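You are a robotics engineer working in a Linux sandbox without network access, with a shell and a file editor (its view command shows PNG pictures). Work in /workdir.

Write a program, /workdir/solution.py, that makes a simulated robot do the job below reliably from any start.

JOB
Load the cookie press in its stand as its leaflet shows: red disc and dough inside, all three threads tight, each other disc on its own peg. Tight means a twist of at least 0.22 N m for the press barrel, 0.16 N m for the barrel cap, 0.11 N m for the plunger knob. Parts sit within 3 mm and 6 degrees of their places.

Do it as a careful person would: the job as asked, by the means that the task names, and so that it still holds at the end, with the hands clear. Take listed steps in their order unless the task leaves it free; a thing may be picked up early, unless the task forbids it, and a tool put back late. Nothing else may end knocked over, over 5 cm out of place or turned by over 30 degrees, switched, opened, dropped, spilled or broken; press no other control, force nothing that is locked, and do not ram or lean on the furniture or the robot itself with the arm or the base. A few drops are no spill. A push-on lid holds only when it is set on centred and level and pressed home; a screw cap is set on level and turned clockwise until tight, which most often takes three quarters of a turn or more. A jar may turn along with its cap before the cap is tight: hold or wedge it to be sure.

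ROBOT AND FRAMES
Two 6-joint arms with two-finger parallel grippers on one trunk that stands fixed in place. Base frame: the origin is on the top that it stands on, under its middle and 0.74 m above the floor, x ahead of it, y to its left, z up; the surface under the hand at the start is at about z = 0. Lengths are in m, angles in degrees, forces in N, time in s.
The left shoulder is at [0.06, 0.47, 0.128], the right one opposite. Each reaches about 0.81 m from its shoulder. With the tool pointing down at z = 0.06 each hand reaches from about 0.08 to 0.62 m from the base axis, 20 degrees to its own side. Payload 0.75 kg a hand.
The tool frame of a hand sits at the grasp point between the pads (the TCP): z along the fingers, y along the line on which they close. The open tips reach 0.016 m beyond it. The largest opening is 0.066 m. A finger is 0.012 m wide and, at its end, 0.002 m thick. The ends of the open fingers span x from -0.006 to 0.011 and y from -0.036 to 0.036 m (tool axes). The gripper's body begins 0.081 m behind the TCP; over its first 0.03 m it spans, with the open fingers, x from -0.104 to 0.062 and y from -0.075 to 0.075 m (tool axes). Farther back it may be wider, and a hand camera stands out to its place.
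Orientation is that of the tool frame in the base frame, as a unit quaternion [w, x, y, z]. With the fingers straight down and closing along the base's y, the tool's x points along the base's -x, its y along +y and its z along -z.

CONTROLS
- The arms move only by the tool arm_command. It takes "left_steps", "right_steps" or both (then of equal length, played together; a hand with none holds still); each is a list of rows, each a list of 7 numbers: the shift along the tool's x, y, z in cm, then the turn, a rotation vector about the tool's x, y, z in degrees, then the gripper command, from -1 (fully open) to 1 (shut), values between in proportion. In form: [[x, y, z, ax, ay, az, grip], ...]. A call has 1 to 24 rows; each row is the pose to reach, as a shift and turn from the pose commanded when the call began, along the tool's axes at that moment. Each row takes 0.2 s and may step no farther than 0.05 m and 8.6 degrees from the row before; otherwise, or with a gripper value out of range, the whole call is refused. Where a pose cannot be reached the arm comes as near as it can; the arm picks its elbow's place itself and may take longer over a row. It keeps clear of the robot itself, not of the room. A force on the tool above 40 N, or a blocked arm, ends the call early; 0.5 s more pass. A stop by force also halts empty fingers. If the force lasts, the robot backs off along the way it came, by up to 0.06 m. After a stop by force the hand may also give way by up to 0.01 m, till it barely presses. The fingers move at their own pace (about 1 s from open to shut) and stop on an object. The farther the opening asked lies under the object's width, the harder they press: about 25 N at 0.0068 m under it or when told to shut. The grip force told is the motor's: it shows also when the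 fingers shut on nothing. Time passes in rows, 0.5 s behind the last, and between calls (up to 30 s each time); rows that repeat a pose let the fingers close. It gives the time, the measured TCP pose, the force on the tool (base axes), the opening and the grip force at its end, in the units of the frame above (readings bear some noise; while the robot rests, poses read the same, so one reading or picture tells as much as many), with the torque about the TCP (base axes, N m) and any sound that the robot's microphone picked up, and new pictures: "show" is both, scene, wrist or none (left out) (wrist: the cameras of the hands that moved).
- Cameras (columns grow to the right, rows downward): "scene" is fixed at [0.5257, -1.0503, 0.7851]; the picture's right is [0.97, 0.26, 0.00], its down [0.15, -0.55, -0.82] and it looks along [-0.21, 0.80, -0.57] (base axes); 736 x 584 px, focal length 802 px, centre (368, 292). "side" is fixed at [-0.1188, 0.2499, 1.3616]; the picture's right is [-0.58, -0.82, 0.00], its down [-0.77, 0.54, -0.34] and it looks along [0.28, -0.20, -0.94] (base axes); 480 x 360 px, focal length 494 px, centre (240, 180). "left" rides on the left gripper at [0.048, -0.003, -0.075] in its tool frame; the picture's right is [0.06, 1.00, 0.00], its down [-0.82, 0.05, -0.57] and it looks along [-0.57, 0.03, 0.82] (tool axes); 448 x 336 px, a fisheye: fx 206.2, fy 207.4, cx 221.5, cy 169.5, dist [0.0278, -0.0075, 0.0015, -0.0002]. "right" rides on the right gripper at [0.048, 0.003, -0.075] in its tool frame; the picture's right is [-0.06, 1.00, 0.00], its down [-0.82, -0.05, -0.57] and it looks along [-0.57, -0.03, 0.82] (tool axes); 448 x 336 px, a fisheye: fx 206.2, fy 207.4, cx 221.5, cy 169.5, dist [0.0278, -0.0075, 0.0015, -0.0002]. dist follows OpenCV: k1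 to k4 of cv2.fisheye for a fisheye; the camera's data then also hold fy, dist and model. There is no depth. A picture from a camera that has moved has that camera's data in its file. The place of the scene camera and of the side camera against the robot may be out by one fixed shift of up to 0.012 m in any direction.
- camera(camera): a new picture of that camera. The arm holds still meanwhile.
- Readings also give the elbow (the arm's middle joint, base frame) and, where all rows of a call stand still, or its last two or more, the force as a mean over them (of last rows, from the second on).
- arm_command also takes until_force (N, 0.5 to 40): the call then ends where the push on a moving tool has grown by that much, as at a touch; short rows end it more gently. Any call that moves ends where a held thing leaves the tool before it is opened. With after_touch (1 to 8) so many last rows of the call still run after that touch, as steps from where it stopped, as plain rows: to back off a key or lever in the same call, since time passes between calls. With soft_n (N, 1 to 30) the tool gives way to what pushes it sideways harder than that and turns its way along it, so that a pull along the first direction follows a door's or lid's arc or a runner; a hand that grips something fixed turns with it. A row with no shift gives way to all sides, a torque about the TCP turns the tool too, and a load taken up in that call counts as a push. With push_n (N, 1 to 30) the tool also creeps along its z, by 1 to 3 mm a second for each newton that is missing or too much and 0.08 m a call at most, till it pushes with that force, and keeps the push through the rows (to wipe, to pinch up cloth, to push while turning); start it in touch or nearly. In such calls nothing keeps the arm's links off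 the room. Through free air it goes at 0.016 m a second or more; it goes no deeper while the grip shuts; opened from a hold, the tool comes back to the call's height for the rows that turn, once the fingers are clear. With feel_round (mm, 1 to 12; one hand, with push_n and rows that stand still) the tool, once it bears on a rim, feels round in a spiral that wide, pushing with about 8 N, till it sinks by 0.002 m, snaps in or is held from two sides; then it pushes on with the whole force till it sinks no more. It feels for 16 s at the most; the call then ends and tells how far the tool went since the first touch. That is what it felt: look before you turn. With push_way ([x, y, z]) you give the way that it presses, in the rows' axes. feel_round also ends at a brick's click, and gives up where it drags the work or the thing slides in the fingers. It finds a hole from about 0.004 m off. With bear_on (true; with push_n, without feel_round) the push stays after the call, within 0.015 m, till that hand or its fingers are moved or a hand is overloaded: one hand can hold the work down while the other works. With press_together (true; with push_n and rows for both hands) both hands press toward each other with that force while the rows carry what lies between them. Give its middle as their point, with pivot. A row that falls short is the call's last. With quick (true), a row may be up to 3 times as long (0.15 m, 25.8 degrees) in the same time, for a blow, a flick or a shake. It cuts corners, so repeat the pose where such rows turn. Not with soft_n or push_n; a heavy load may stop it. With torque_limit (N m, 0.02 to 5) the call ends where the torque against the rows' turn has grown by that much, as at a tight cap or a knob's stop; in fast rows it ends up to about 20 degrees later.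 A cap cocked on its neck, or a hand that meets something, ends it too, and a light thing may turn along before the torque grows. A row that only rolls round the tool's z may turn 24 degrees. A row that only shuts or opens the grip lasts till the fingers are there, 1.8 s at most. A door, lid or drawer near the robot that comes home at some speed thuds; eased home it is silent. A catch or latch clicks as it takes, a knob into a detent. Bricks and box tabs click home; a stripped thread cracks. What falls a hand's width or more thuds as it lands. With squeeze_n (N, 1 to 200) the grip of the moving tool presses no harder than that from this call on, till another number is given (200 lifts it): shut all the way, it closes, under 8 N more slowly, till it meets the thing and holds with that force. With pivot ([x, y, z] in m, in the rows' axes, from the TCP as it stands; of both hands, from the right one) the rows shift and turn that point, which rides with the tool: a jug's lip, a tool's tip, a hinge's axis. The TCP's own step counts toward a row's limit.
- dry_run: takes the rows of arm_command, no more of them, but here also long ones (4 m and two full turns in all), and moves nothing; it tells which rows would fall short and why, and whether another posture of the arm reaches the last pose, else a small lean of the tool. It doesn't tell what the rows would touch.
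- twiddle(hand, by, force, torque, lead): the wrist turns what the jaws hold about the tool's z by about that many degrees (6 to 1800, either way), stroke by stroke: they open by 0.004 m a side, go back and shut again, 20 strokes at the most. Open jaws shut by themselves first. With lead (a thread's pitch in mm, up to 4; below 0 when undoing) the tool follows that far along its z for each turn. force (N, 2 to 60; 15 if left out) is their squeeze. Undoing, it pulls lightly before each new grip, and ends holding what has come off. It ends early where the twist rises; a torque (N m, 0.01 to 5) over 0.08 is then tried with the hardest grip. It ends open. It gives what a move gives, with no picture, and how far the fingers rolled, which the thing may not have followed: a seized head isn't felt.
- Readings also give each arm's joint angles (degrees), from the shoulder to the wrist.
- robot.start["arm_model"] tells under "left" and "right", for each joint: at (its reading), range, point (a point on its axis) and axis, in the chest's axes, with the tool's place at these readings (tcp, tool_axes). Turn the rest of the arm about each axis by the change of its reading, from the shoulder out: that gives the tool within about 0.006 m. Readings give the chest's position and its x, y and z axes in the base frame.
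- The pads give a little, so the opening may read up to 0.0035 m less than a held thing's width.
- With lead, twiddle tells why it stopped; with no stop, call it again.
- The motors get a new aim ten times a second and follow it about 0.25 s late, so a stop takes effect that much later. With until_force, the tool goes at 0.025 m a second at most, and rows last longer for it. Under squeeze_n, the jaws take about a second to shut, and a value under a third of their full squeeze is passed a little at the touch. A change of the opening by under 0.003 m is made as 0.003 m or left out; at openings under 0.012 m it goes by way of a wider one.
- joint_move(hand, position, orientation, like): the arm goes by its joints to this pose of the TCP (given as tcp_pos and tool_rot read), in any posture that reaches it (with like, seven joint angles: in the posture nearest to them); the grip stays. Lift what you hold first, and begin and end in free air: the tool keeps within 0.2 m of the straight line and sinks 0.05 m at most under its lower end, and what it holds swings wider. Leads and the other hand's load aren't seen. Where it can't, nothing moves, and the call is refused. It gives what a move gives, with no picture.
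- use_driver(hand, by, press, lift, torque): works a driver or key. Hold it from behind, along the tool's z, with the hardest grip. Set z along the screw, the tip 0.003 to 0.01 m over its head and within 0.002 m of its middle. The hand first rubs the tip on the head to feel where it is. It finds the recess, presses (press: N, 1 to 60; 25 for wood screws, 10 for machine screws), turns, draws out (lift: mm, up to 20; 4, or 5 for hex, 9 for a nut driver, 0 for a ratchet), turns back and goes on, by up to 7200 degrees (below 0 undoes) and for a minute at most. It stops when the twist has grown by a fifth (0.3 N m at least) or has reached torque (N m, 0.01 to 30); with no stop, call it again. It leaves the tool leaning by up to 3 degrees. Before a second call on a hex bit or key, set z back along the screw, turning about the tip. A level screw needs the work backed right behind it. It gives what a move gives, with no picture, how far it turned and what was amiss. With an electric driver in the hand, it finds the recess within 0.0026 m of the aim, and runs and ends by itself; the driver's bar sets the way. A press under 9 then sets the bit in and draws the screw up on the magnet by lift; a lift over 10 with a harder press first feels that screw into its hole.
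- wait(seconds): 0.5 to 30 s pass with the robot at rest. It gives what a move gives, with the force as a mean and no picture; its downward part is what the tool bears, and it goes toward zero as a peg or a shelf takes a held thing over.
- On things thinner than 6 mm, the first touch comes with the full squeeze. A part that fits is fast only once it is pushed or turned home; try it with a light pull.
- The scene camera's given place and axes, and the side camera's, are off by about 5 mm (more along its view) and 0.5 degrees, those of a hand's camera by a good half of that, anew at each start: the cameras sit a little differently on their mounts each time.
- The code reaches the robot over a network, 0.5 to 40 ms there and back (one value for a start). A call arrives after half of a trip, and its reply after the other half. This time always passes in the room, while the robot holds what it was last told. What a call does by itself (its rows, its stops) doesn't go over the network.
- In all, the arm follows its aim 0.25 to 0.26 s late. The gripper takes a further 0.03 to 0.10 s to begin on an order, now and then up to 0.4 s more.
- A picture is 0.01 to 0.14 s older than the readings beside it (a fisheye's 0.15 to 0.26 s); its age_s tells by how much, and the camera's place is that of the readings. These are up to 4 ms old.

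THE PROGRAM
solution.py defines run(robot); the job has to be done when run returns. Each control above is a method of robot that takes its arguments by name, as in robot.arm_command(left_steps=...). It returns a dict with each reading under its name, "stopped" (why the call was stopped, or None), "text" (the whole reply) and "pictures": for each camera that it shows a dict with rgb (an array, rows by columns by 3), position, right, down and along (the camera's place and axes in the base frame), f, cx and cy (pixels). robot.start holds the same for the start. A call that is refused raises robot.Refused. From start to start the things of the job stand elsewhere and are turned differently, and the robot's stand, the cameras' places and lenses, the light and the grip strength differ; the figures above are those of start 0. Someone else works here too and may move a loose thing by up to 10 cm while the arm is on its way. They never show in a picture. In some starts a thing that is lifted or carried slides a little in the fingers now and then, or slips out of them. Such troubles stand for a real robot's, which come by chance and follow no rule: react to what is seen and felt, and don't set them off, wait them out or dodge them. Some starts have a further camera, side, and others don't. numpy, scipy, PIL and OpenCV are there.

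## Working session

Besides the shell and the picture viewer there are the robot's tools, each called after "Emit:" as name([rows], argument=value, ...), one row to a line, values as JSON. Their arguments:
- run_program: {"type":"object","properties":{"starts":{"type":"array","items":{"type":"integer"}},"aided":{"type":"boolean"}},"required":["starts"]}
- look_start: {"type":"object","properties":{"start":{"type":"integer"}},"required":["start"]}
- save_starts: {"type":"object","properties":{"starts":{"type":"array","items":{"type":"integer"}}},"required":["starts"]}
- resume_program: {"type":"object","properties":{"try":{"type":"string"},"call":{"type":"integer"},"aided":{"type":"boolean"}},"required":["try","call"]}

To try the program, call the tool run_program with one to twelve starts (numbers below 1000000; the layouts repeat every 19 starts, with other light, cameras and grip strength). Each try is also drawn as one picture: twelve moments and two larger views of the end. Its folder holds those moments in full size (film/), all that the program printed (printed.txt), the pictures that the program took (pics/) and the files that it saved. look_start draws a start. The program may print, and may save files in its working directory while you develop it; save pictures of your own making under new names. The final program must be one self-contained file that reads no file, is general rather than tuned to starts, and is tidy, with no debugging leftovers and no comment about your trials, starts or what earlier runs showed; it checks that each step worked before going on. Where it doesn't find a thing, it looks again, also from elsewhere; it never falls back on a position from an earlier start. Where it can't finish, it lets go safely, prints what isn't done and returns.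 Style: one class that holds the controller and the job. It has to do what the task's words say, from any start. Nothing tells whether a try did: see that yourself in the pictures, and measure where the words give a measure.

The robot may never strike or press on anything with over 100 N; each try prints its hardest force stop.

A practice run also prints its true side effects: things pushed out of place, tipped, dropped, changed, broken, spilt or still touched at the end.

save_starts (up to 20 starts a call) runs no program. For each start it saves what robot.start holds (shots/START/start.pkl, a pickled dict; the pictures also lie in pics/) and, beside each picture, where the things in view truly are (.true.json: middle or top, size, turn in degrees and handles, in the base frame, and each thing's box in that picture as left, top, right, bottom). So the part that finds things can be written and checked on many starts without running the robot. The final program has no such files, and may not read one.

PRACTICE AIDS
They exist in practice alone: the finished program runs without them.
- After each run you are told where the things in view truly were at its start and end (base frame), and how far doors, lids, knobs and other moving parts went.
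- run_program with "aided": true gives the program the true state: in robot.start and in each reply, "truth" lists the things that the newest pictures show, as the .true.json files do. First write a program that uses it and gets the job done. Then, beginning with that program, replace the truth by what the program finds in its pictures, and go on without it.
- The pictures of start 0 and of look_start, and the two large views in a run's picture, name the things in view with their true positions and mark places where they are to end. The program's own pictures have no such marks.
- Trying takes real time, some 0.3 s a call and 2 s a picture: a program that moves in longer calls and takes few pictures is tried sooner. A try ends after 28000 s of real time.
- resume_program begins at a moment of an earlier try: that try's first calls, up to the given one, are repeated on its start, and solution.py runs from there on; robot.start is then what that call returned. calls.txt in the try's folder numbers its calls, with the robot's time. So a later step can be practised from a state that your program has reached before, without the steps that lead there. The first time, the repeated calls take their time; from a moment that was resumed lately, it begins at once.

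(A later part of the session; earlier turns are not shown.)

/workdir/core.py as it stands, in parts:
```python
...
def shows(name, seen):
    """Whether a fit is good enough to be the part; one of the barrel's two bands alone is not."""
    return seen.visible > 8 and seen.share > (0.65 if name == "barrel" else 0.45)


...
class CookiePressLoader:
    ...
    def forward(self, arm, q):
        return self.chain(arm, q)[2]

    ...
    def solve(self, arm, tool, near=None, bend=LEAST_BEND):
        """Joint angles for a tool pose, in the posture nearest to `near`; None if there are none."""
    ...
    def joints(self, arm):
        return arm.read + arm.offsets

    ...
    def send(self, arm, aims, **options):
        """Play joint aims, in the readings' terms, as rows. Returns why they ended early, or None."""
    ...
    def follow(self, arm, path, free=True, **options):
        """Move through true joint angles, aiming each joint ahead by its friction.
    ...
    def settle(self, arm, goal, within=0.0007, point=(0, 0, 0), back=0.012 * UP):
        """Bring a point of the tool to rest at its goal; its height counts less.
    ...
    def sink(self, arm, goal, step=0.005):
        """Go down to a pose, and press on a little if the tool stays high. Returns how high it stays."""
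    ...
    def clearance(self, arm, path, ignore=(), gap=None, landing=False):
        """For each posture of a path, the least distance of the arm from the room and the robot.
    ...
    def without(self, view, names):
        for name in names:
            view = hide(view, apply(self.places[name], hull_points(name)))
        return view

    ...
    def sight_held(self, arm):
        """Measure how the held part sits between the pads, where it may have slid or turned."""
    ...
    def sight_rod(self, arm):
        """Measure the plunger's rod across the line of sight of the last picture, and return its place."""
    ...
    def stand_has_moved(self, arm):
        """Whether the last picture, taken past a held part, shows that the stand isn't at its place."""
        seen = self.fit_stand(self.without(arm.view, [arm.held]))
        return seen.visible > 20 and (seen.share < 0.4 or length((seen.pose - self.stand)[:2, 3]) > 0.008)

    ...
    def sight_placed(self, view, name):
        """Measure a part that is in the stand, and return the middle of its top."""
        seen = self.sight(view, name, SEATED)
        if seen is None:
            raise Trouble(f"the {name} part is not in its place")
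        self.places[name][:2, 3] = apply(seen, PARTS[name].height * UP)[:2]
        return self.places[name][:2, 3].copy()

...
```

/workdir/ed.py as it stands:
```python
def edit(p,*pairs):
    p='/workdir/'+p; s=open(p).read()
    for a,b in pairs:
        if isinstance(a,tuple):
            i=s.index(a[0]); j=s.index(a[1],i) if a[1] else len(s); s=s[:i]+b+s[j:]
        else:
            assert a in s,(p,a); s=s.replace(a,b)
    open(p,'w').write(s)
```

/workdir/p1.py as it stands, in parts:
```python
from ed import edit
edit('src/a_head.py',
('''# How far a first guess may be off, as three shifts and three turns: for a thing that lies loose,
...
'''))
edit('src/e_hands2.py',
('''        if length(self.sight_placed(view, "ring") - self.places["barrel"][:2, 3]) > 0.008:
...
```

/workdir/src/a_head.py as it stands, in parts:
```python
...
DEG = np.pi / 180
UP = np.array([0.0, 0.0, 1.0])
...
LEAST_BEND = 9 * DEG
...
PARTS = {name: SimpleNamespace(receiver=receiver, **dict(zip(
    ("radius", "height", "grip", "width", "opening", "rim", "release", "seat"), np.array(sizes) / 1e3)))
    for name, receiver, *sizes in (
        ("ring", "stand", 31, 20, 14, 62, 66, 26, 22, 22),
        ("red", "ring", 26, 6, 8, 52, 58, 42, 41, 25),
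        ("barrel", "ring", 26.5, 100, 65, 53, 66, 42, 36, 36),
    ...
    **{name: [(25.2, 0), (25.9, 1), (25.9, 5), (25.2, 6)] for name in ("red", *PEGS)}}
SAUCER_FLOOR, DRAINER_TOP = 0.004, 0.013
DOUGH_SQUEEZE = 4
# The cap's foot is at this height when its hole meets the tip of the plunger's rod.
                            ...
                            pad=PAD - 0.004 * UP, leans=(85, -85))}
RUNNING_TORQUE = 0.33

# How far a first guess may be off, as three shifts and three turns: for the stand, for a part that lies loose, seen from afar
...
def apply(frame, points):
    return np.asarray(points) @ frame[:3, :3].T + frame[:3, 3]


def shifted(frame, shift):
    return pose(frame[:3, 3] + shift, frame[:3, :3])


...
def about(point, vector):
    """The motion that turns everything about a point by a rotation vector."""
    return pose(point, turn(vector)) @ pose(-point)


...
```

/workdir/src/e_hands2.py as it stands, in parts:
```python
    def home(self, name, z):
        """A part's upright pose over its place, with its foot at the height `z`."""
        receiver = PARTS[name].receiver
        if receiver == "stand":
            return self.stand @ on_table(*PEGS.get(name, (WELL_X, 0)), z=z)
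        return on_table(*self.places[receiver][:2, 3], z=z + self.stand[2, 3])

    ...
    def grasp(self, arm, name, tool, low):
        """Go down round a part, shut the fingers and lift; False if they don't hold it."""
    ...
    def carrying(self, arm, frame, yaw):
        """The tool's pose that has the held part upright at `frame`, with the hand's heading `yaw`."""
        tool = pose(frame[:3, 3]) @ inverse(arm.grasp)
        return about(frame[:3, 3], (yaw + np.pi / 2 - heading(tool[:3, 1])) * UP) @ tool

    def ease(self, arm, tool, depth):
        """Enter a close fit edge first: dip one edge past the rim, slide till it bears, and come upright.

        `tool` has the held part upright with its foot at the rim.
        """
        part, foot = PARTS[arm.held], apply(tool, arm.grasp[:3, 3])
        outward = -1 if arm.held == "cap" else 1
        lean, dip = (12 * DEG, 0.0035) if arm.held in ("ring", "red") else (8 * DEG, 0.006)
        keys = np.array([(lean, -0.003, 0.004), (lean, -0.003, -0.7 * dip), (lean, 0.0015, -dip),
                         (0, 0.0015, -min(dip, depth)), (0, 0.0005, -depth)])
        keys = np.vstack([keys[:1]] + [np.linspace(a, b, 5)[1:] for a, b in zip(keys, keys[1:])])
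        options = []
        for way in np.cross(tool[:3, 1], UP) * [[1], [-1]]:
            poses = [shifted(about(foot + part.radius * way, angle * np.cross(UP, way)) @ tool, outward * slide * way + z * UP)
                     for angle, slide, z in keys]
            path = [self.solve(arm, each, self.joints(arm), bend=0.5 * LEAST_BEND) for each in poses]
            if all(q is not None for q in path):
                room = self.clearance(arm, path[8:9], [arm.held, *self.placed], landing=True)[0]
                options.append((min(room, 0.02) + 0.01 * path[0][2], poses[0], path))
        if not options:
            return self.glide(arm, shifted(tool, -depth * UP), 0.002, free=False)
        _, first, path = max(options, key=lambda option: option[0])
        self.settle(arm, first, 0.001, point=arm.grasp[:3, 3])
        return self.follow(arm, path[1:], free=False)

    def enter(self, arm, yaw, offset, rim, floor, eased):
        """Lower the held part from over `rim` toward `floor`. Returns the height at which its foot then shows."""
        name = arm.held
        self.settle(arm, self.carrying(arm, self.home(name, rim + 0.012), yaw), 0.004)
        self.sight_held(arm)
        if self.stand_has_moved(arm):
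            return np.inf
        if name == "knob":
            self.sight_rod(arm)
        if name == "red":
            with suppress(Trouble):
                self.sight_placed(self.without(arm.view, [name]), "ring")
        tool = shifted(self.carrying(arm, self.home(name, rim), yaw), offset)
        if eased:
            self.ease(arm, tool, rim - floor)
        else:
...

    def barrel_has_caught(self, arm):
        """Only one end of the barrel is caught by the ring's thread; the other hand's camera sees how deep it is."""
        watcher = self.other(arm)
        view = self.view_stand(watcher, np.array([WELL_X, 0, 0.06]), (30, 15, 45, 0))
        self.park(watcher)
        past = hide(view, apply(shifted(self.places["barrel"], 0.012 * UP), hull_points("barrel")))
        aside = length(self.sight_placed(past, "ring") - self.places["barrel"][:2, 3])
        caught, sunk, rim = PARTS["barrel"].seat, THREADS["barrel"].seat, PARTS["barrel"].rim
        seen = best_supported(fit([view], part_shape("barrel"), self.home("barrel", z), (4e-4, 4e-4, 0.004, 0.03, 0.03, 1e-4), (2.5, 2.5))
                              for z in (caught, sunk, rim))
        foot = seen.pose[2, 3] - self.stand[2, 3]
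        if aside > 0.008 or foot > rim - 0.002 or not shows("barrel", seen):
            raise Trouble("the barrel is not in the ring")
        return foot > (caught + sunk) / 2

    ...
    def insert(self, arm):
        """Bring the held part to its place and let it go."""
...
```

Emit:
resume_program(try="069_start18", call=198, aided=true)

```text
start 18: the program ran to its end; ended at 764 s after 361 calls; force stops 0; side effects: press barrel is still touched; picture: runs/071_start18/film.png
truly, at the start (base frame, m): press stand middle [0.259, 0.034, 0.028], turned -93.0 degrees; nose ring middle [0.12, 0.03, 0.01], turned 37.0 degrees; blue disc middle [0.152, -0.216, 0.016], turned -87.0 degrees; red disc middle [0.226, -0.212, 0.016], turned -87.0 degrees; green disc middle [0.3, -0.209, 0.016], turned -87.0 degrees; yellow disc middle [0.374, -0.205, 0.016], turned -87.0 degrees; chilled dough log middle [0.207, 0.379, 0.034], turned -84.0 degrees; press plunger middle [0.373, 0.065, 0.045], turned 7.0 degrees; press barrel middle [0.045, 0.183, 0.026], turned 121.0 degrees; barrel cap middle [0.397, -0.047, 0.009], turned -37.0 degrees; plunger knob middle [0.083, -0.057, 0.016], turned 102.0 degrees; ribbed drainer middle [0.263, -0.21, 0.007], turned -87.0 degrees; press leaflet middle [0.584, 0.07, 0.133], turned -90.0 degrees; white saucer middle [0.207, 0.379, 0.007], turned -84.0 degrees; cake pillar middle [0.307, -0.48, 0.05], turned -90.0 degrees; sugar bee middle [0.255, -0.48, 0.038], turned 0.0 degrees
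truly, at the end (base frame, m): press stand middle [0.284, -0.016, 0.028], turned -94.0 degrees; nose ring middle [0.288, 0.053, 0.033], turned 18.0 degrees; blue disc middle [0.152, -0.216, 0.016], turned -87.0 degrees; red disc middle [0.288, 0.052, 0.029], turned -52.0 degrees; green disc middle [0.3, -0.209, 0.016], turned -87.0 degrees; yellow disc middle [0.374, -0.205, 0.016], turned -87.0 degrees; chilled dough log middle [0.207, 0.379, 0.034], turned -84.0 degrees; press plunger middle [0.383, 0.062, 0.045], turned 10.0 degrees; press barrel middle [0.286, 0.053, 0.09], turned -7.0 degrees; barrel cap middle [0.397, -0.047, 0.009], turned -37.0 degrees; plunger knob middle [0.083, -0.057, 0.016], turned 102.0 degrees; cake pillar middle [0.307, -0.48, 0.05], turned -90.0 degrees; sugar bee middle [0.255, -0.48, 0.038], turned 0.0 degrees; sugar bee middle [0.203, -0.48, 0.038], turned 0.0 degrees; cake pillar middle [0.307, -0.535, 0.05], turned -90.0 degrees; sugar bee middle [0.255, -0.535, 0.038], turned 0.0 degrees
```

```bash
cd /workdir; grep -v '^   \[' runs/071_start18/log.txt | cut -c1-200
```

```text
 plan barrel 0.28 left lean 75
 plan barrel 0.39 left lean 75
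REFUSED joint_move it found no way there; nothing moved {'position': [0.275, 0.066, 0.233], 'like': [62.893, -9.29, 0.0, 132.564, 5.634, -23.018, -2.073]}
bias [-0.79  2.72 -0.63] yaw -60.02881549974761 way+ [ 0.5  -0.87  0.  ]
A 1 (0, 2.5, 3) out z 42 tilt 0 rel [3.4 3.8] ring 0.032 0 stand moved [0. 0.] F [0.6, -0.7, 11.6]
A -1 (0, 2.5, 3) out z 42 tilt 0 rel [2.9 3. ] ring 0.032 0 stand moved [0. 0.] F [-0.5, 2.8, 13.6]
B 1 (0, 2.5, 3) IN  z 32 tilt 0 rel [-0.9  0.5] ring 0.032 0 stand moved [ 1. -1.] F [0.7, 0.0, 0.7]
B -1 (0, 2.5, 3) out z 42 tilt 0 rel [3.7 2.5] ring 0.032 0 stand moved [0. 0.] F [-0.1, -1.1, 13.4]
C 1 (0, 2.5, 3) IN  z 31 tilt 1 rel [-0.4  1.4] ring 0.032 0 stand moved [1. 0.] F [-0.3, -0.2, 3.6]
C -1 (0, 2.5, 3) out z 42 tilt 0 rel [2.9 3. ] ring 0.032 0 stand moved [0. 0.] F [-0.5, 1.5, 11.8]
A 1 (0, -2.5, 3) IN  z 31 tilt 1 rel [0. 0.] ring 0.032 0 stand moved [0. 0.] F [0.3, 0.0, 1.4]
A -1 (0, -2.5, 3) IN  z 32 tilt 1 rel [ 0.4 -1.4] ring 0.032 0 stand moved [0. 0.] F [-0.4, 2.8, 3.9]
B 1 (0, -2.5, 3) IN  z 32 tilt 1 rel [-0.5 -0.9] ring 0.032 0 stand moved [ 0. -1.] F [1.7, -0.2, 2.2]
B -1 (0, -2.5, 3) out z 42 tilt 1 rel [ 3.1 -0.6] ring 0.032 0 stand moved [0. 0.] F [0.3, 2.1, 11.7]
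C 1 (0, -2.5, 3) IN  z 32 tilt 1 rel [-1.  -1.7] ring 0.032 0 stand moved [ 0. -1.] F [0.1, -0.3, 0.5]
C -1 (0, -2.5, 3) out z 41 tilt 3 rel [0. 0.] ring 0.032 0 stand moved [ 2. -3.] F [1.5, 0.3, 10.3]
A 1 (2.5, 0, 3) out z 42 tilt 3 rel [5.  0.6] ring 0.032 0 stand moved [0. 0.] F [-0.7, 1.4, 13.4]
A -1 (2.5, 0, 3) out z 42 tilt 1 rel [5.5 1.5] ring 0.032 0 stand moved [0. 0.] F [0.2, 1.1, 13.3]
B 1 (2.5, 0, 3) out z 42 tilt 4 rel [6.3 1. ] ring 0.032 0 stand moved [0. 0.] F [-1.1, 0.5, 14.2]
B -1 unreachable
C 1 (2.5, 0, 3) IN  z 32 tilt 2 rel [-1.7  1. ] ring 0.032 0 stand moved [ 2. -4.] F [-0.5, 0.5, 2.2]
C -1 unreachable
A 1 (-2.5, 0, 3) out z 42 tilt 3 rel [1.9 1.2] ring 0.032 0 stand moved [0. 0.] F [-1.3, -0.3, 10.4]
A -1 (-2.5, 0, 3) out z 42 tilt 4 rel [0.5 0.9] ring 0.032 0 stand moved [0. 0.] F [-1.2, 1.2, 13.1]
B 1 (-2.5, 0, 3) IN  z 32 tilt 3 rel [-1.4 -0.4] ring 0.032 0 stand moved [ 1. -1.] F [0.5, 0.6, 1.3]
B -1 unreachable
C 1 (-2.5, 0, 3) IN  z 32 tilt 3 rel [-2.2  0.1] ring 0.032 0 stand moved [ 1. -2.] F [0.8, 0.3, 2.1]
C -1 unreachable
A 1 (0, -2.5, 0) out z 42 tilt 5 rel [ 4.8 -1.6] ring 0.032 0 stand moved [0. 0.] F [-0.8, 1.2, 13.2]
A -1 unreachable
B 1 (0, -2.5, 0) out z 42 tilt 5 rel [ 6.2 -1.3] ring 0.032 0 stand moved [0. 0.] F [0.9, -0.1, 11.6]
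B -1 unreachable
C 1 (0, -2.5, 0) IN  z 32 tilt 4 rel [-4.1 -1.1] ring 0.032 0 stand moved [ 3. -4.] F [0.0, 0.7, 10.9]
C -1 unreachable
A 1 (0, 4, 1) out z 42 tilt 5 rel [4.1 1.1] ring 0.032 0 stand moved [0. 0.] F [-0.4, -0.7, 12.0]
A -1 unreachable
B 1 (0, 4, 1) out z 41 tilt 4 rel [-2.7 -0.7] ring 0.032 1 stand moved [ 4. -6.] F [0.0, -1.4, 12.7]
B -1 unreachable
C 1 (0, 4, 1) out z 43 tilt 4 rel [-2.5  3.7] ring 0.032 1 stand moved [ 4. -7.] F [0.2, -0.4, 12.3]
C -1 unreachable
A 1 (0, -4, 1) out z 42 tilt 7 rel [ 6.2 -1.3] ring 0.032 0 stand moved [0. 0.] F [0.5, 2.2, 11.5]
A -1 unreachable
B 1 (0, -4, 1) out z 42 tilt 5 rel [ 5.7 -2.1] ring 0.032 0 stand moved [0. 0.] F [1.1, 0.9, 9.4]
B -1 unreachable
C 1 (0, -4, 1) out z 42 tilt 5 rel [ 5.7 -2.1] ring 0.032 0 stand moved [0. 0.] F [-0.9, 0.6, 11.7]
C -1 unreachable
A 1 (3.5, 0, 0) out z 42 tilt 5 rel [ 8.1 -0. ] ring 0.032 0 stand moved [0. 0.] F [-1.7, 2.3, 14.0]
A -1 unreachable
B 1 (3.5, 0, 0) out z 42 tilt 5 rel [9.4 0.3] ring 0.032 0 stand moved [0. 0.] F [-0.2, -0.3, 12.4]
B -1 unreachable
C 1 (3.5, 0, 0) out z 42 tilt 5 rel [ 8.4 -1.4] ring 0.032 0 stand moved [0. 0.] F [-1.6, 0.7, 11.8]
C -1 unreachable
A 1 (-3.5, 0, 0) out z 42 tilt 5 rel [-3.1  0.6] ring 0.032 0 stand moved [ 2. -4.] F [-1.2, 0.4, 14.5]
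A -1 unreachable
B 1 (-3.5, 0, 0) IN  z 32 tilt 3 rel [-2.2  0.1] ring 0.032 0 stand moved [ 1. -2.] F [-1.7, 1.7, 8.9]
B -1 unreachable
C 1 (-3.5, 0, 0) IN  z 32 tilt 3 rel [-3.1  0.6] ring 0.032 0 stand moved [ 2. -3.] F [-0.9, 1.8, 7.3]
C -1 unreachable
F 0 (0, 2.5, 3) IN  z 31 tilt 1 rel [-1.9 -1.2] ring 0.032 0 stand moved [0. 0.] F [0.5, 0.5, 0.4]
F 0 (0, -2.5, 3) IN  z 32 tilt 4 rel [-3.6 -0.2] ring 0.032 0 stand moved [ 1. -4.] F [0.0, -0.2, -0.7]
F 0 (2.5, 0, 3) IN  z 32 tilt 2 rel [-2.7 -0.7] ring 0.032 0 stand moved [ 1. -4.] F [0.1, -0.5, 1.5]
F 0 (-2.5, 0, 3) IN  z 31 tilt 1 rel [-1.4 -0.4] ring 0.032 0 stand moved [ 1. -6.] F [2.4, 0.4, 6.5]
Traceback (most recent call last):
  File "solution.py", line 1929, in run
    trials(c,arm,[(k,s,o) for o in offs for k in 'ABC' for s in(1,-1)]+[('F',0,o) for o in offs])
    ~~~~~~^^^^^^^^^^^^^^^^^^^^^^^^^^^^^^^^^^^^^^^^^^^^^^^^^^^^^^^^^^^^^^^^^^^^^^^^^^^^^^^^^^^^^^^
  File "solution.py", line 1914, in trials
    c.settle(arm,shifted(tool,0.003*UP),point=arm.grasp[:3,3])
    ~~~~~~~~^^^^^^^^^^^^^^^^^^^^^^^^^^^^^^^^^^^^^^^^^^^^^^^^^^
  File "solution.py", line 738, in settle
    raise Trouble(f"the {arm.name} arm cannot reach {goal[:3, 3].round(3)}")
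<run_path>.Trouble: the left arm cannot reach [0.28 0.06 0.11]
```

```bash
cd /workdir; cp -r src src_bak_071; python3 - <<'E'
from ed import edit
edit('src/a_head.py',
("RUNNING_TORQUE = 0.33\n","RUNNING_TORQUE = 0.33\n"),
("SAUCER_FLOOR, DRAINER_TOP = 0.004, 0.013\n",
"""# How a part enters a close fit: its lean, and how far its low edge first keeps off the wall and then dips past the rim.
EASING = {"ring": (12 * DEG, 0.003, 0.0035), "red": (18 * DEG, 0.005, 0.009), "barrel": (12 * DEG, 0.005, 0.009),
          "plunger": (8 * DEG, 0.003, 0.006), "cap": (8 * DEG, 0.003, 0.006)}
SAUCER_FLOOR, DRAINER_TOP = 0.004, 0.013
"""))
edit('src/e_hands2.py',
(("    def ease(self, arm, tool, depth):","    def barrel_has_caught(self, arm):"),
'''    def ease(self, arm, tool, depth):
        """Enter a close fit edge first: dip one edge past the rim, slide till it bears, and come upright.

        `tool` has the held part upright with its foot at the rim. The fingers don't fit into the ring
        beside the red disc, so that is left leaning, with its low half inside.
        """
        name, foot = arm.held, apply(tool, arm.grasp[:3, 3])
        (lean, back, dip), outward = EASING[name], -1 if name == "cap" else 1
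        keys = [(lean, -back, 0.004), (lean, -back, -0.7 * dip), (lean, 0.0015, -dip)]
        keys += [] if name == "red" else [(0, 0.0015, -min(dip, depth)), (0, 0.0005, -depth)]
        keys = np.vstack([keys[:1]] + [np.linspace(a, b, 5)[1:] for a, b in zip(keys, keys[1:])])
        options = []
        for share, way in product((1, 0.65), np.cross(tool[:3, 1], UP) * [[1], [-1]]):
            poses = [shifted(about(foot + PARTS[name].radius * way, share * angle * np.cross(UP, way)) @ tool,
                             outward * slide * way + z * UP) for angle, slide, z in keys]
            path = [self.solve(arm, each, self.joints(arm), bend=0.5 * LEAST_BEND) for each in poses]
            if all(q is not None for q in path):
                room = self.clearance(arm, path[8:9], [name, *self.placed], landing=True)[0]
                options.append((min(room, 0.02) + 0.01 * path[0][2] + 0.1 * share, poses, path))
        if not options:
            return self.sink(arm, shifted(tool, -depth * UP), 0.002)
        _, poses, path = max(options, key=lambda option: option[0])
        self.settle(arm, poses[0], 0.001, point=arm.grasp[:3, 3])
        self.follow(arm, path[1:], free=False)
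        return self.sink(arm, poses[-1], 0.002)

    def feel_in(self, arm):
        """Let the held part feel round on a rim till it sinks in."""
        self.send(arm, [arm.aim] * 4, push_n=10, feel_round=5, push_way=(-self.forward(arm, arm.aim)[2, :3]).tolist())

    def enter(self, arm, yaw, offset, rim, floor, eased):
        """Lower the held part from over `rim` toward `floor`. Returns the height at which its foot then shows."""
        name = arm.held
        self.settle(arm, self.carrying(arm, self.home(name, rim + 0.012), yaw), 0.004)
        self.sight_held(arm)
        if self.stand_has_moved(arm):
            return np.inf
        if name == "knob":
            self.sight_rod(arm)
        if name == "red":
            with suppress(Trouble):
                self.sight_placed(self.without(arm.view, [name]), "ring")
        tool = shifted(self.carrying(arm, self.home(name, rim), yaw), offset)
        if eased:
            self.ease(arm, tool, rim - floor)
        else:
            self.settle(arm, shifted(tool, 0.005 * UP), point=arm.grasp[:3, 3])
            self.sink(arm, shifted(tool, (floor - rim) * UP), 0.002)
        self.sight_held(arm)
        return self.places[name][2, 3] - self.stand[2, 3]

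'''))
E
grep -n "def edit" -A25 ed.py; grep -n "checkpoint" runs/069_start18/log.txt runs/069_start24/log.txt runs/069_start27/log.txt | head -30; python3 - <<'E'
import gzip,pickle,sys
sys.path.insert(0,'/workdir')
from lib2 import *
E
grep -n "feel" runs/071_start18/log.txt | cut -c1-400; grep -n "^   \[3[3-6]" runs/071_start18/log.txt | cut -c1-400
```

```text
1:def edit(p,*pairs):
2-    p='/workdir/'+p; s=open(p).read()
3-    for a,b in pairs:
4-        if isinstance(a,tuple):
5-            i=s.index(a[0]); j=s.index(a[1],i) if a[1] else len(s); s=s[:i]+b+s[j:]
6-        else:
7-            assert a in s,(p,a); s=s.replace(a,b)
8-    open(p,'w').write(s)
runs/069_start18/log.txt:1:== checkpoint cal call 70 t=70.2
runs/069_start18/log.txt:3:== checkpoint survey call 114 t=106.1
runs/069_start18/log.txt:15:== checkpoint ring call 153 t=172.8
runs/069_start18/log.txt:31:== checkpoint red call 198 t=224.9
runs/069_start18/log.txt:68:== checkpoint barrel call 322 t=394.9
runs/069_start18/log.txt:92:== checkpoint barrel_tight call 469 t=600.0
runs/069_start18/log.txt:106:== checkpoint dough call 514 t=660.0
runs/069_start18/log.txt:124:== checkpoint plunger call 583 t=750.8
runs/069_start18/log.txt:140:== checkpoint cap call 627 t=805.9
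runs/069_start18/log.txt:154:== checkpoint cap_tight call 708 t=937.9
runs/069_start18/log.txt:177:== checkpoint knob call 780 t=1021.2
runs/069_start18/log.txt:223:== checkpoint knob_tight call 1092 t=1476.3
runs/069_start18/log.txt:235:== checkpoint blue call 1129 t=1519.6
runs/069_start18/log.txt:247:== checkpoint green call 1172 t=1574.7
runs/069_start18/log.txt:259:== checkpoint yellow call 1211 t=1621.0
runs/069_start24/log.txt:1:== checkpoint cal call 73 t=72.8
runs/069_start24/log.txt:3:== checkpoint survey call 117 t=108.9
runs/069_start24/log.txt:15:== checkpoint ring call 158 t=182.4
runs/069_start24/log.txt:33:== checkpoint red call 209 t=241.1
runs/069_start24/log.txt:100:    super().put(n); c.report(); c.checkpoint(n)
runs/069_start24/log.txt:125:== checkpoint fail call 362 t=466.2
runs/069_start27/log.txt:1:== checkpoint cal call 72 t=72.1
runs/069_start27/log.txt:3:== checkpoint survey call 116 t=107.4
runs/069_start27/log.txt:15:== checkpoint ring call 161 t=185.2
runs/069_start27/log.txt:31:== checkpoint red call 207 t=241.2
```

```bash
cd /workdir; ls runs/071_start18; grep -n "feel" -A1 runs/071_start18/calls.txt | cut -c1-500 | head -20; grep -n "F 0" -B4 runs/071_start18/log.txt | cut -c1-500
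```

```text
calls.txt
film
film.png
log.txt
pics
printed.txt
solution.py
63-B -1 unreachable
64-C 1 (-3.5, 0, 0) IN  z 32 tilt 3 rel [-3.1  0.6] ring 0.032 0 stand moved [ 2. -3.] F [-0.9, 1.8, 7.3]
65-C -1 unreachable
66-   [531 arm_command t=705.1] the left tool went since the first touch: [-0.0067, 0.0034, -0.0111] | stopped in row 4 (left hand): it sank and bears again, or is held from two sides; the commanded pose is now the measured one
67:F 0 (0, 2.5, 3) IN  z 31 tilt 1 rel [-1.9 -1.2] ring 0.032 0 stand moved [0. 0.] F [0.5, 0.5, 0.4]
68-   [538 arm_command t=716.4] left hand out of reach, approached as far as the arm can: row 4 (row 4: joint 5 at its end (1 is at the shoulder); short by 0.0 m and 0.0 degrees) | the left tool went since the first touch: [-0.0028, 0.002, -0.0097] | stopped in row 4 (left hand): it sank and bears again, or is held from two sides; the commanded pose is now the measured one
69:F 0 (0, -2.5, 3) IN  z 32 tilt 4 rel [-3.6 -0.2] ring 0.032 0 stand moved [ 1. -4.] F [0.0, -0.2, -0.7]
70-   [547 arm_command t=736.1] the left tool went since the first touch: [-0.0041, 0.0013, -0.013] | stopped in row 4 (left hand): it sank and bears again, or is held from two sides; the commanded pose is now the measured one
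71:F 0 (2.5, 0, 3) IN  z 32 tilt 2 rel [-2.7 -0.7] ring 0.032 0 stand moved [ 1. -4.] F [0.1, -0.5, 1.5]
72-   [554 arm_command t=760.7] left hand out of reach, approached as far as the arm can: row 4 (row 4: joint 5 at its end (1 is at the shoulder); short by 0.0 m and 0.0 degrees) | the left tool went since the first touch: [0.0008, -0.0045, -0.0013]
73:F 0 (-2.5, 0, 3) IN  z 31 tilt 1 rel [-1.4 -0.4] ring 0.032 0 stand moved [ 1. -6.] F [2.4, 0.4, 6.5]
```

```bash
cd /workdir; sed -n 31,75p runs/069_start27/log.txt | cut -c1-220
```

```text
== checkpoint red call 207 t=241.2
 plan barrel 0.28 right lean 75
   [216] sight barrel 1.00/84 1.00/84 err [-2.3  1.1 -3.2] tilt 90.0
   [221] sight barrel 1.00/84 1.00/84 err [-2.2  1.  -3.3] tilt 90.0
   [225] sight barrel 1.00/81 1.00/81 err [-1.9  0.7 -3.4] tilt 90.0
   [232] held barrel 1.00/81 1.00/73 change [ 0.  -0.3 -0.2] 0.8 err [-2.   0.8 -3.5] foot 93.5 tilt 91.2 90 F [-0.9, -1.6, -2.0]
   [237] stand True 0.95/49 0.95/49 err [-2.5 -0.  -0.3] 0.4
   [237] sight ring 0.75/161 0.75/161 err [-4.9  0.6 -0.3] tilt 0.8
REFUSED joint_move it found no way there; nothing moved {'position': [0.442, -0.116, 0.232], 'like': [41.208, 2.039, 0.0, 119.812, -11.301, -21.999, 5.471]}
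   [244] held barrel 0.75/161 1.00/72 change [ 0.2 -0.2 -0.1] 0.1 err [-3.8 -0.6 -1.3] foot 53.7 tilt 0.3 1 F [0.1, -0.1, 0.5]
   [244] moved? False 0.00/0 [0.  0.  0.3]
   [251] held barrel 0.00/0 1.00/72 change [-0.2 -0.2 -0.1] 0.8 err [-3.2 -0.8 -1.9] foot 40.1 tilt 0.9 2 F [-1.6, -0.2, 10.1]
   [254] held barrel 1.00/72 1.00/72 change [ 0.1 -0.  -0. ] 0.2 err [-3.2 -1.1 -1.8] foot 67.2 tilt 1.3 2 F [-0.6, 0.4, -3.1]
REFUSED joint_move it found no way there; nothing moved {'position': [0.378, -0.034, 0.218], 'like': [54.734, 45.886, 0.0, 19.938, -2.47, 111.457, 8.666]}
   [260] stand True 0.98/54 0.98/54 err [-2.2  0.3 -0.2] 0.3
   [260] sight ring 0.75/161 0.75/161 err [-4.5  1.1 -0.3] tilt 0.5
REFUSED joint_move it found no way there; nothing moved {'position': [0.443, -0.113, 0.232], 'like': [41.349, 2.58, 0.0, 119.71, -10.773, -23.217, 4.967]}
   [267] held barrel 0.75/161 1.00/72 change [-0.2 -0.2  0.2] 0.2 err [-3.6 -0.9 -1.9] foot 53.1 tilt 0.3 1 F [0.5, 0.2, 0.9]
   [267] moved? False 0.00/0 [0.  0.  0.2]
   [272] held barrel 0.00/0 1.00/72 change [ 0.2  0.1 -0. ] 2.2 err [-3.5 -0.7 -1.9] foot 40.1 tilt 0.5 1 F [0.1, -1.3, 11.4]
   [275] held barrel 1.00/72 1.00/72 change [-0.2  0.2 -0. ] 0.6 err [-3.2 -0.1 -1.8] foot 68.2 tilt 0.6 1 F [0.9, 0.2, -3.6]
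REFUSED joint_move it found no way there; nothing moved {'position': [0.378, -0.034, 0.218], 'like': [54.723, 45.886, 0.0, 19.938, -2.47, 111.457, 8.657]}
   [281] stand True 0.96/50 0.96/50 err [-2.1 -0.  -0.3] 0.3
   [281] sight ring 0.75/161 0.75/161 err [-3.6  0.9 -0.4] tilt 0.7
REFUSED joint_move it found no way there; nothing moved {'position': [0.442, -0.113, 0.232], 'like': [41.293, 2.862, 0.0, 120.457, -10.405, -25.657, 4.475]}
   [288] held barrel 0.75/161 1.00/73 change [-0.1  0.  -0.1] 0.3 err [-3.9 -0.6 -1.5] foot 53.5 tilt 0.3 1 F [-0.5, 1.2, 1.0]
   [288] moved? False 0.00/0 [0.  0.  0.3]
   [293] held barrel 0.00/0 0.96/71 change [ 0.  -0.  -0.3] 5.5 err [-3.5 -1.7 -1.7] foot 40.4 tilt 3.7 3 F [-2.2, -3.6, 12.5]
   [296] held barrel 0.96/71 1.00/72 change [ 0.  -0.1 -0. ] 1.6 err [-3.4 -0.6 -1.5] foot 67.6 tilt 2.2 2 F [-0.6, 0.4, -2.9]
REFUSED joint_move it found no way there; nothing moved {'position': [0.379, -0.034, 0.218], 'like': [54.694, 45.886, 0.0, 19.938, -2.47, 111.457, 8.637]}
   [302] stand True 0.94/48 0.94/48 err [-2.8 -0.4 -0.3] 0.6
   [302] sight ring 0.13/163 0.24/164 err None tilt None
Trying again: the ring part is not in its place.
 plan barrel 0.27 right lean 75
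   [320] sight barrel 0.99/84 1.00/84 err [-2.3  2.4 -3.9] tilt 90.0
   [323] sight barrel 1.00/84 1.00/84 err [-2.5  2.4 -3.5] tilt 90.0
   [327] sight barrel 0.93/82 0.93/82 err [-2.   2.4 -3.8] tilt 90.0
   [335] held barrel 0.93/82 1.00/73 change [ 1.  -0.8  0.5] 3.8 err [-2.3  2.5 -2.3] foot 101.8 tilt 93.5 92 F [0.3, 1.1, -2.0]
   [340] stand True 0.94/49 0.94/49 err [-2.8 -0.2 -0.3] 0.5
   [340] sight ring 0.13/161 0.20/163 err None tilt None
Trying again: the ring part is not in its place.
 plan barrel 0.27 right lean 75
   [357] sight barrel 1.00/84 1.00/84 err [-2.5  2.1 -2.9] tilt 90.0
   [360] sight barrel 0.98/81 0.98/81 err [-2.3  1.7 -2.6] tilt 90.0
   [367] held barrel 0.98/81 1.00/72 change [ 0.7 -0.6  0.3] 3.7 err [-2.8  1.8 -1.8] foot 102.5 tilt 93.8 93 F [0.5, 0.9, -2.0]
```

```bash
cd /workdir; cat src/b_vision.py; cat lib2.py; cat t61.py
```

```text
# ---------------------------------------------------------------- cameras

def project(view, points):
    """Pixels of points in a fisheye picture."""
    local = (points - view.pose[:3, 3]) @ view.pose[:3, :3]
    radius = np.hypot(local[..., 0], local[..., 1]) + 1e-12
    angle = np.arctan2(radius, local[..., 2])
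    bent = angle * np.polyval(view.lens, np.minimum(angle, 1.6) ** 2)
    return view.centre + view.focal * local[..., :2] * (bent / radius)[..., None]


def sample(image, pixels):
    """Bilinear samples of an image at a two-dimensional array of pixels; zero outside it."""
    pixels = pixels.astype(np.float32)
    return cv2.remap(image, pixels[..., 0], pixels[..., 1], cv2.INTER_LINEAR)


def blurred(image, sigma):
    return cv2.GaussianBlur(image, (0, 0), sigma)


def open_pixels(view, tool, gap):
    """One where the picture shows the room, zero on the fingers and outside the lens's circle."""
    rows, columns = view.rgb.shape[:2]
    mask = np.zeros((rows, columns), np.uint8)
    cv2.circle(mask, tuple(int(c) for c in view.centre), int(1.1 * view.focal[0]), 1, -1)
    corners = FINGER_OUTLINE + (0, gap / 2, 0)
    outline = np.linspace(corners, np.roll(corners, -1, 0), 8, axis=1).reshape(-1, 3)
    for side in (-1, 1):
        cv2.fillPoly(mask, [project(view, apply(tool, outline * (1, side, 1))).round().astype(np.int32)], 0)
    return cv2.erode(mask, np.ones((2 * view.margin + 1,) * 2, np.uint8)).astype(np.float32)


def balanced(rgb, free):
    """The picture with its greys made neutral."""
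    rgb = rgb.astype(np.float32)
    pixels = rgb[::3, ::3][free[::3, ::3] > 0]
    greys = pixels[(np.ptp(pixels, axis=1) < 0.2 * pixels.max(1)) & (pixels.max(1) < 245) & (pixels.min(1) > 50)]
    if len(greys) < 200:
        return rgb
    tint = np.median(greys / greys.mean(1, keepdims=True), axis=0)
    return (rgb / tint).astype(np.float32)


def channel(view, name):
    """An image that is bright where the picture has the named colour; for "any", the picture itself."""
    r, g, b = view.rgb[..., 0], view.rgb[..., 1], view.rgb[..., 2]
    return {"light": lambda: (r + g + b) / 3, "dark": lambda: -(r + g + b) / 3, "wood": lambda: r - b,
            "red": lambda: r - 1.5 * g + 0.5 * b, "green": lambda: g - np.maximum(r, b), "blue": lambda: b - g,
            "yellow": lambda: np.minimum(r, g) - b, "steel": lambda: b, "any": lambda: view.rgb}[name]()


def hide(view, points):
    """The same view with the outline of some points masked."""
    hull = cv2.convexHull(project(view, points).round().astype(np.int32))
    cover = cv2.dilate(cv2.fillConvexPoly(np.zeros_like(view.free), hull, 1), np.ones((5, 5)))
    return SimpleNamespace(**{**vars(view), "free": view.free * (1 - cover)})


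def hull_points(name):
    """Points that enclose a part."""
    part = PARTS[name]
    profile = np.array(PROFILES[name]) / 1e3 if name in PROFILES else [(part.radius, 0), (part.radius, part.height)]
    return np.vstack([circle(radius, z, None, count=16).points for radius, z in profile])


def tint(view, colour, frame, radius):
    """How strongly a level circle has a colour, in the median."""
    pixels = project(view, apply(frame, circle(radius, 0, None, count=24).points))[None]
    return np.median(sample(channel(view, colour), pixels) / (sample(channel(view, "light"), pixels) + 10))


# ---------------------------------------------------------------- fitting shapes to edges
# A shape is a function from the eye's place in its own frame to the curves that show from
# there. A curve runs so that its colour lies on the left, seen from the eye.

def curve(points, tangents, colour, weight=1.0):
    return SimpleNamespace(points=points, tangents=tangents, colour=colour, weight=weight)


def line(start, end, colour, weight=1.0, spacing=0.005):
    start, end = np.array(start, float), np.array(end, float)
    count = max(2, int(length(end - start) / spacing))
    points = start + (np.arange(count)[:, None] + 0.5) / count * (end - start)
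    return curve(points, np.tile(end - start, (count, 1)), colour, weight)


def circle(radius, z, colour, inside=True, weight=1.0, centre=(0, 0), shown=None, count=60):
    """A circle seen from above, with its colour inside or outside; `shown` picks points by place and outward way."""
    angles = np.arange(count) * 2 * np.pi / count
    outward = np.c_[np.cos(angles), np.sin(angles), np.zeros(count)]
    points = radius * outward + (*centre, z)
    keep = shown(points, outward) if shown else slice(None)
    return curve(points[keep], np.cross(UP, outward)[keep] * (1 if inside else -1), colour, weight)


def outline(eye, profile, colour, weight=1.0):
    """The outline of a solid turned about z; its profile (radius, z in mm) runs from foot to top."""
    profile = np.array([(0, profile[0][1]), *profile, (0, profile[-1][1])]) / 1e3
    normals = np.diff(profile, axis=0)[:, ::-1] * (1, -1)

    def facing(points, outward, k):
        return ((eye - points) * (normals[k, 0] * outward + normals[k, 1] * UP)).sum(1) > 0

    curves = [circle(*profile[k], colour, upper, weight, count=int(16 + 1600 * profile[k, 0]),
                     shown=lambda p, o: (facing(p, o, k) == upper) & (facing(p, o, k - 1) != upper))
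              for k in range(1, len(profile) - 1) for upper in (True, False)]
    for low, high, normal in zip(profile[1:-2], profile[2:-1], normals[1:-1]):
        cosine = (low[0] - normal[1] / normal[0] * (eye[2] - low[1])) / (length(eye[:2]) + 1e-9)
        for side in (1, -1) if abs(cosine) < 1 else ():
            outward = turn_z(heading(eye) + side * np.arccos(cosine))[:, 0]
            ends = [radius * outward + z * UP for radius, z in (low, high)]
            curves.append(line(*ends[::side], colour, weight, 0.004))
    heights = np.linspace(0, profile[-1, 1], 30)
    radii = np.interp(heights, *profile[1:-1, ::-1].T, left=0)
    for each in curves:
        rays = (eye - each.points)[:, None]
        crossings = each.points[:, None] + rays * ((heights - each.points[:, 2:]) / (rays[..., 2] + 1e-9))[..., None]
        bare = (length(crossings[..., :2]) > radii - 1e-4).all(1)
        each.points, each.tangents = each.points[bare], each.tangents[bare]
    return curves


def stand_shape(eye):
    corners = np.c_[STAND_HALF * [(-1, -1), (1, -1), (1, 1), (-1, 1)], np.full(4, STAND_TOP)]
    curves = []
    for start, end in zip(corners, np.roll(corners, -1, 0)):
        facing = (eye - start) @ np.cross(end - start, UP) / length(end - start) / length(eye)
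        if not 0 < facing < 0.15:
            curves.append(line(start, end, "wood"))
        if facing > 0.15:
            curves.append(line(start * (1, 1, 0), end * (1, 1, 0), "wood", 0.2))
    curves.append(circle(WELL_RADIUS, STAND_TOP, "light", inside=False, centre=(WELL_X, 0), count=48))
    return curves + [circle(BOSS_RADIUS, BOSS_TOP, "light", weight=0.5, centre=peg, count=20) for peg in PEGS.values()]


def part_shape(name):
    """The edges by which a part is known."""
    def near(points, outward, eye):
        return ((eye - points) * outward).sum(1) > 0.3 * length(eye - points)

    def ring(eye):
        def past_rim(points, _):
            return length((points + (eye - points) * 0.0167 / (eye[2] - 0.0033))[:, :2]) < 0.026

        return [circle(0.0301, 0.02, "steel"), circle(0.0272, 0.02, "steel", inside=False),
                circle(0.0204, 0.0033, "any", inside=False, shown=past_rim)]

    def barrel(eye):
        return [circle(0.0265, z + 0.0017 * way, "dark", way < 0, shown=lambda p, o: near(p, o, eye))
                for z in (0.018, 0.082) for way in (-1, 1)]

    def plunger(eye):
        return outline(eye, PROFILES["plunger"], "any") + [circle(0.0036, 0.0775, "any", shown=lambda p, o: near(p, o, eye), count=24)]

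    def cap(eye):
        return outline(eye, PROFILES["cap"], "red") + [circle(0.0065, 0.017, "red", inside=False, count=16)]

    colour = {"dough": "wood", "knob": "dark"}.get(name, name)
    return {"ring": ring, "barrel": barrel, "plunger": plunger, "cap": cap}.get(name, lambda eye: outline(eye, PROFILES[name], colour))


def rod_shape(eye):
    """The sides of the plunger's rod, where they show against the cap."""
    return [curve(each.points, -each.tangents, "red") for each in outline(eye, [(5.8, 51), (5.8, 75.5)], "red")[-2:]]


def held_dough_shape(way, gap):
    """The dough between the pads: flattened to `gap` along a unit vector, and shaded by the hand."""
    share = max(0.99 - gap / (2 * PARTS["dough"].radius), 0)
    return lambda eye: [curve(each.points - share * np.outer(each.points @ way, way), each.tangents, each.colour)
                        for each in outline(eye, PROFILES["dough"], "any")]


def find_edges(view, shape, frame, reach):
    """For each point of a shape: the strongest edge within `reach` pixels across its curve."""
    steps = np.arange(-reach - 1, reach + 1.01, 0.5)
    images, found = {}, [(np.zeros((0, 3)), np.zeros((0, 2)), np.zeros((0, 2)), np.zeros(0), np.zeros(0))]
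    for each in shape(apply(inverse(frame), view.pose[:3, 3])):
        if not len(each.points):
            continue
        if each.colour not in images:
            images[each.colour] = blurred(channel(view, each.colour), max(0.5, reach / 10))
        pixels = project(view, apply(frame, each.points))
        along = project(view, apply(frame, each.points + 1e-4 * each.tangents)) - pixels
        along /= length(along)[:, None] + 1e-15
        across = along[:, ::-1] * (-1, 1)
        probes = pixels[:, None] + steps[:, None] * across[:, None]
        profile = sum(sample(images[each.colour], probes + k * along[:, None]) for k in (-1, 0, 1)) / 3
        slope = (profile[:, :-4] - profile[:, 4:]) / 2
        free = sample(view.free, probes)[:, 2:-2] > 0.99
        slope = (length(slope) / 2 if each.colour == "any" else slope) * free
        peak = np.argmax(slope * np.exp(-0.5 * (steps[2:-2] / reach) ** 2), axis=1)
        inner = np.clip(peak, 1, slope.shape[1] - 2)
        before, top, after = (slope[np.arange(len(peak)), inner + k] for k in (-1, 0, 1))
        offset = steps[inner + 2] + np.clip(0.25 * (before - after) / np.minimum(before - 2 * top + after, -1e-6), -0.4, 0.4)
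        visible = free[:, slope.shape[1] // 2] * each.weight
        strength = np.clip((top - 1.2) / 5, 0, 1) * (peak == inner) * (before > 0) * (after > 0)
        found.append((each.points, pixels + offset[:, None] * across, across, visible, strength))
    return [np.concatenate(column) for column in zip(*found)]


def fit(views, shape, frame, doubt, reaches=(8, 4, 2.5, 2.5), pivot=None):
    """Move a shape's pose till its curves lie on the pictures' edges.

    `doubt` is the spread of the first guess: three shifts and three turns in the frame `pivot`.
    `share` in the result is the part of the visible outline that fits.
    """
    pivot = pose(frame[:3, 3]) if pivot is None else pivot
    local = inverse(pivot) @ frame
    prior = 1 / np.asarray(doubt, float) ** 2
    x = np.zeros(6)
    for reach in reaches:
        edges = [(view, *find_edges(view, shape, pivot @ nudge(x) @ local, reach)) for view in views]
        visible, strength = (np.concatenate([each[k] for each in edges]) for k in (4, 5))

        def misses(x):
            moved = pivot @ nudge(x) @ local
            return np.concatenate([((project(view, apply(moved, points)) - pixels) * across).sum(1)
                                   for view, points, pixels, across, _, _ in edges])

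        miss = misses(x)
        slopes = np.stack([(misses(x + 1e-5 * e) - miss) / 1e-5 for e in np.eye(6)], axis=1)
        step = np.zeros(6)
        for scale in reach * np.array([0.8, 0.5, 0.3, 0.2, 0.2]):
            weights = visible * strength / (1 + ((miss + slopes @ step) / scale) ** 2) / (0.25 * reach) ** 2
            information = slopes.T @ (slopes * weights[:, None])
            step = -np.linalg.solve(information + np.diag(prior), slopes.T @ (weights * miss) + prior * x)
        x = x + step
    tolerance = 0.7 + 0.06 / min(length((view.pose - frame)[:3, 3]) for view in views)
    support = (visible * np.minimum(2 * strength, 1) * (np.abs(misses(x)) < tolerance)).sum()
    return SimpleNamespace(pose=pivot @ nudge(x) @ local, information=information, support=support,
                           share=support / max(visible.sum(), 1), visible=visible.sum())


def best_supported(fits):
    return max(fits, key=lambda each: each.support)


def shows(name, seen):
    """Whether a fit is good enough to be the part; one of the barrel's two bands alone is not."""
    return seen.visible > 8 and seen.share > (0.65 if name == "barrel" else 0.45)


# ---------------------------------------------------------------- searching the table

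def table_grid(cell, z, bounds=TABLE):
    x, y = np.meshgrid(*(np.arange(bounds[0][k], bounds[1][k], cell) for k in (0, 1)))
    return np.stack([x, y, np.full(x.shape, z)], axis=-1)


def kernel_grid(cell, radius):
    steps = np.arange(-int(radius / cell), int(radius / cell) + 1) * cell
    return np.meshgrid(steps, steps)


def matched(image, kernel):
    return cv2.filter2D(image.astype(np.float32), -1, kernel.astype(np.float32), borderType=cv2.BORDER_CONSTANT)


def is_wood(rgb):
    r, g, b = rgb[..., 0], rgb[..., 1], rgb[..., 2]
    return (r - b > 0.3 * r + 4) & (g - b > 0.3 * (r - b)) & (g - b < 0.72 * (r - b))


def stand_guess(view):
    """The pose at which the stand's top covers the most wood in one picture, up to a half turn."""
    cell = 0.005
    grid = table_grid(cell, STAND_TOP)
    pixels = project(view, grid)
    wood = np.where(is_wood(sample(view.rgb, pixels)), 1.0, -1.0) * (sample(view.free, pixels) > 0.99)
    x, y = kernel_grid(cell, 0.16)
    best, guess = -np.inf, None
    for yaw in np.arange(0, 180, 4) * DEG:
        beyond = np.maximum(np.abs(x * np.cos(yaw) + y * np.sin(yaw)) - STAND_HALF[0],
                            np.abs(y * np.cos(yaw) - x * np.sin(yaw)) - STAND_HALF[1])
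        score = matched(wood, (beyond < 0) - 0.7 * ((beyond > 0) & (beyond < 0.02)))
        if score.max() > best:
            best, guess = score.max(), on_table(*grid.reshape(-1, 3)[score.argmax(), :2], yaw)
    return guess
import gzip,pickle,sys,glob,numpy as np,cv2
from core import *
np.set_printoptions(suppress=True, linewidth=200, precision=2)
def rundir(n): return glob.glob(f'runs/{int(n):03d}_*')[0]
def loadrun(n):
    d=pickle.load(gzip.open(rundir(n)+'/dev.pkl.gz'))
    V=[]
    for v in d['views']:
        v=SimpleNamespace(**v); v.rgb=v.rgb.astype(np.float32); v.free=v.free.astype(np.float32); V.append(v)
    d['views']=V; return d
def sheet(ims,cols,out='v/a.png'):
    h=max(i.shape[0] for i in ims);w=max(i.shape[1] for i in ims); W=np.zeros((h*((len(ims)+cols-1)//cols),w*cols,3),np.uint8)
    for k,im in enumerate(ims): W[k//cols*h:k//cols*h+im.shape[0],k%cols*w:k%cols*w+im.shape[1]]=np.clip(im,0,255)
    cv2.imwrite(out,W[:,:,::-1])
def crop(v,P,half=60,scale=4,draw=None,label=None,gain=1):
    """zoomed crop round point P, upright; draw: list of (points,colour)"""
    c=project(v,np.array(P,float)); M=np.array([[-scale,0,scale*(c[0]+half)],[0,-scale,scale*(c[1]+half)]],float)
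    im=cv2.warpAffine(np.clip(v.rgb*gain,0,255).astype(np.uint8),M,(int(2*half*scale),)*2,flags=cv2.INTER_CUBIC)
    for pts,col in draw or []:
        if len(pts):
            for p in project(v,np.array(pts))@M[:,:2].T+M[:,2]: cv2.circle(im,(int(p[0]*16),int(p[1]*16)),14,col,-1,cv2.LINE_AA,4)
    if label: cv2.putText(im,str(label),(3,14),0,.5,(255,255,0),1,cv2.LINE_AA)
    return im
def load(run,start):
    d=pickle.load(gzip.open(f'runs/{int(run):03d}_start{start}/dev.pkl.gz')); V=[]
    for v in d['views']:
        v=SimpleNamespace(**v); v.rgb=v.rgb.astype(np.float32); v.free=v.free.astype(np.float32); V.append(v)
    d['views']=V; return d
NAMES=dict(stand='press stand',ring='nose ring',barrel='press barrel',dough='chilled dough log',plunger='press plunger',cap='barrel cap',knob='plunger knob',leaflet='press leaflet',red='red disc',blue='blue disc',green='green disc',yellow='yellow disc',saucer='white saucer',drainer='ribbed drainer')
from lib2 import *
import re
R={}
for run,start in((67,10),(67,12),(67,13),(67,15),(68,14),(68,17),(68,18),(68,32)):
    d=load(run,start); log=open(f'runs/{run:03d}_start{start}/log.txt').read()
    ns={int(n) for n in re.findall(r'\[(\d+)\] stand True',log)}
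    c=CookiePressLoader.__new__(CookiePressLoader); E={}
    for v in d['views']:
        if v.n not in ns: continue
        c.stand=v.stand; c.places=v.places
        names=[n for n,F in v.places.items() if c.on_stand(F) and F[2,3]>.018 or n==v.held]
        w=c.without(v,names); level=on_table(*c.stand[:2,3],heading(c.stand[:,0]))
        T=np.r_[v.truth['press stand']['centre'][:2],0]
        for key,z,rs in(('old',.001,[(8,4,2.5,2.5)]),('z.3',.0003,[(8,4,2.5,2.5)]),('two',.001,[(3,2.5,2.5),(8,4,2.5,2.5)]),('two z.4',.0004,[(3,2.5,2.5),(8,4,2.5,2.5)]),('two z.1',.0001,[(3,2.5,2.5),(8,4,2.5,2.5)])):
            f=max((fit([w],stand_shape,level,(.01,.01,z,.003,.003,.05),r) for r in rs),key=lambda e:e.support)
            E.setdefault(key,[]).append(np.r_[(f.pose[:3,3]-T)*1e3,f.share])
    for k,e in E.items():
        e=np.array(e); e[:,:2]-=np.median(e[:,:2],0); R.setdefault(k,[]).append(e)
for k,e in R.items():
    e=np.vstack(e); print(k,len(e),'xy',np.percentile(length(e[:,:2]),[50,90,99,100]),'z',np.percentile(abs(e[:,2]),[50,90,99,100]),'share',np.percentile(e[:,3],[0,1,10,50]))
```

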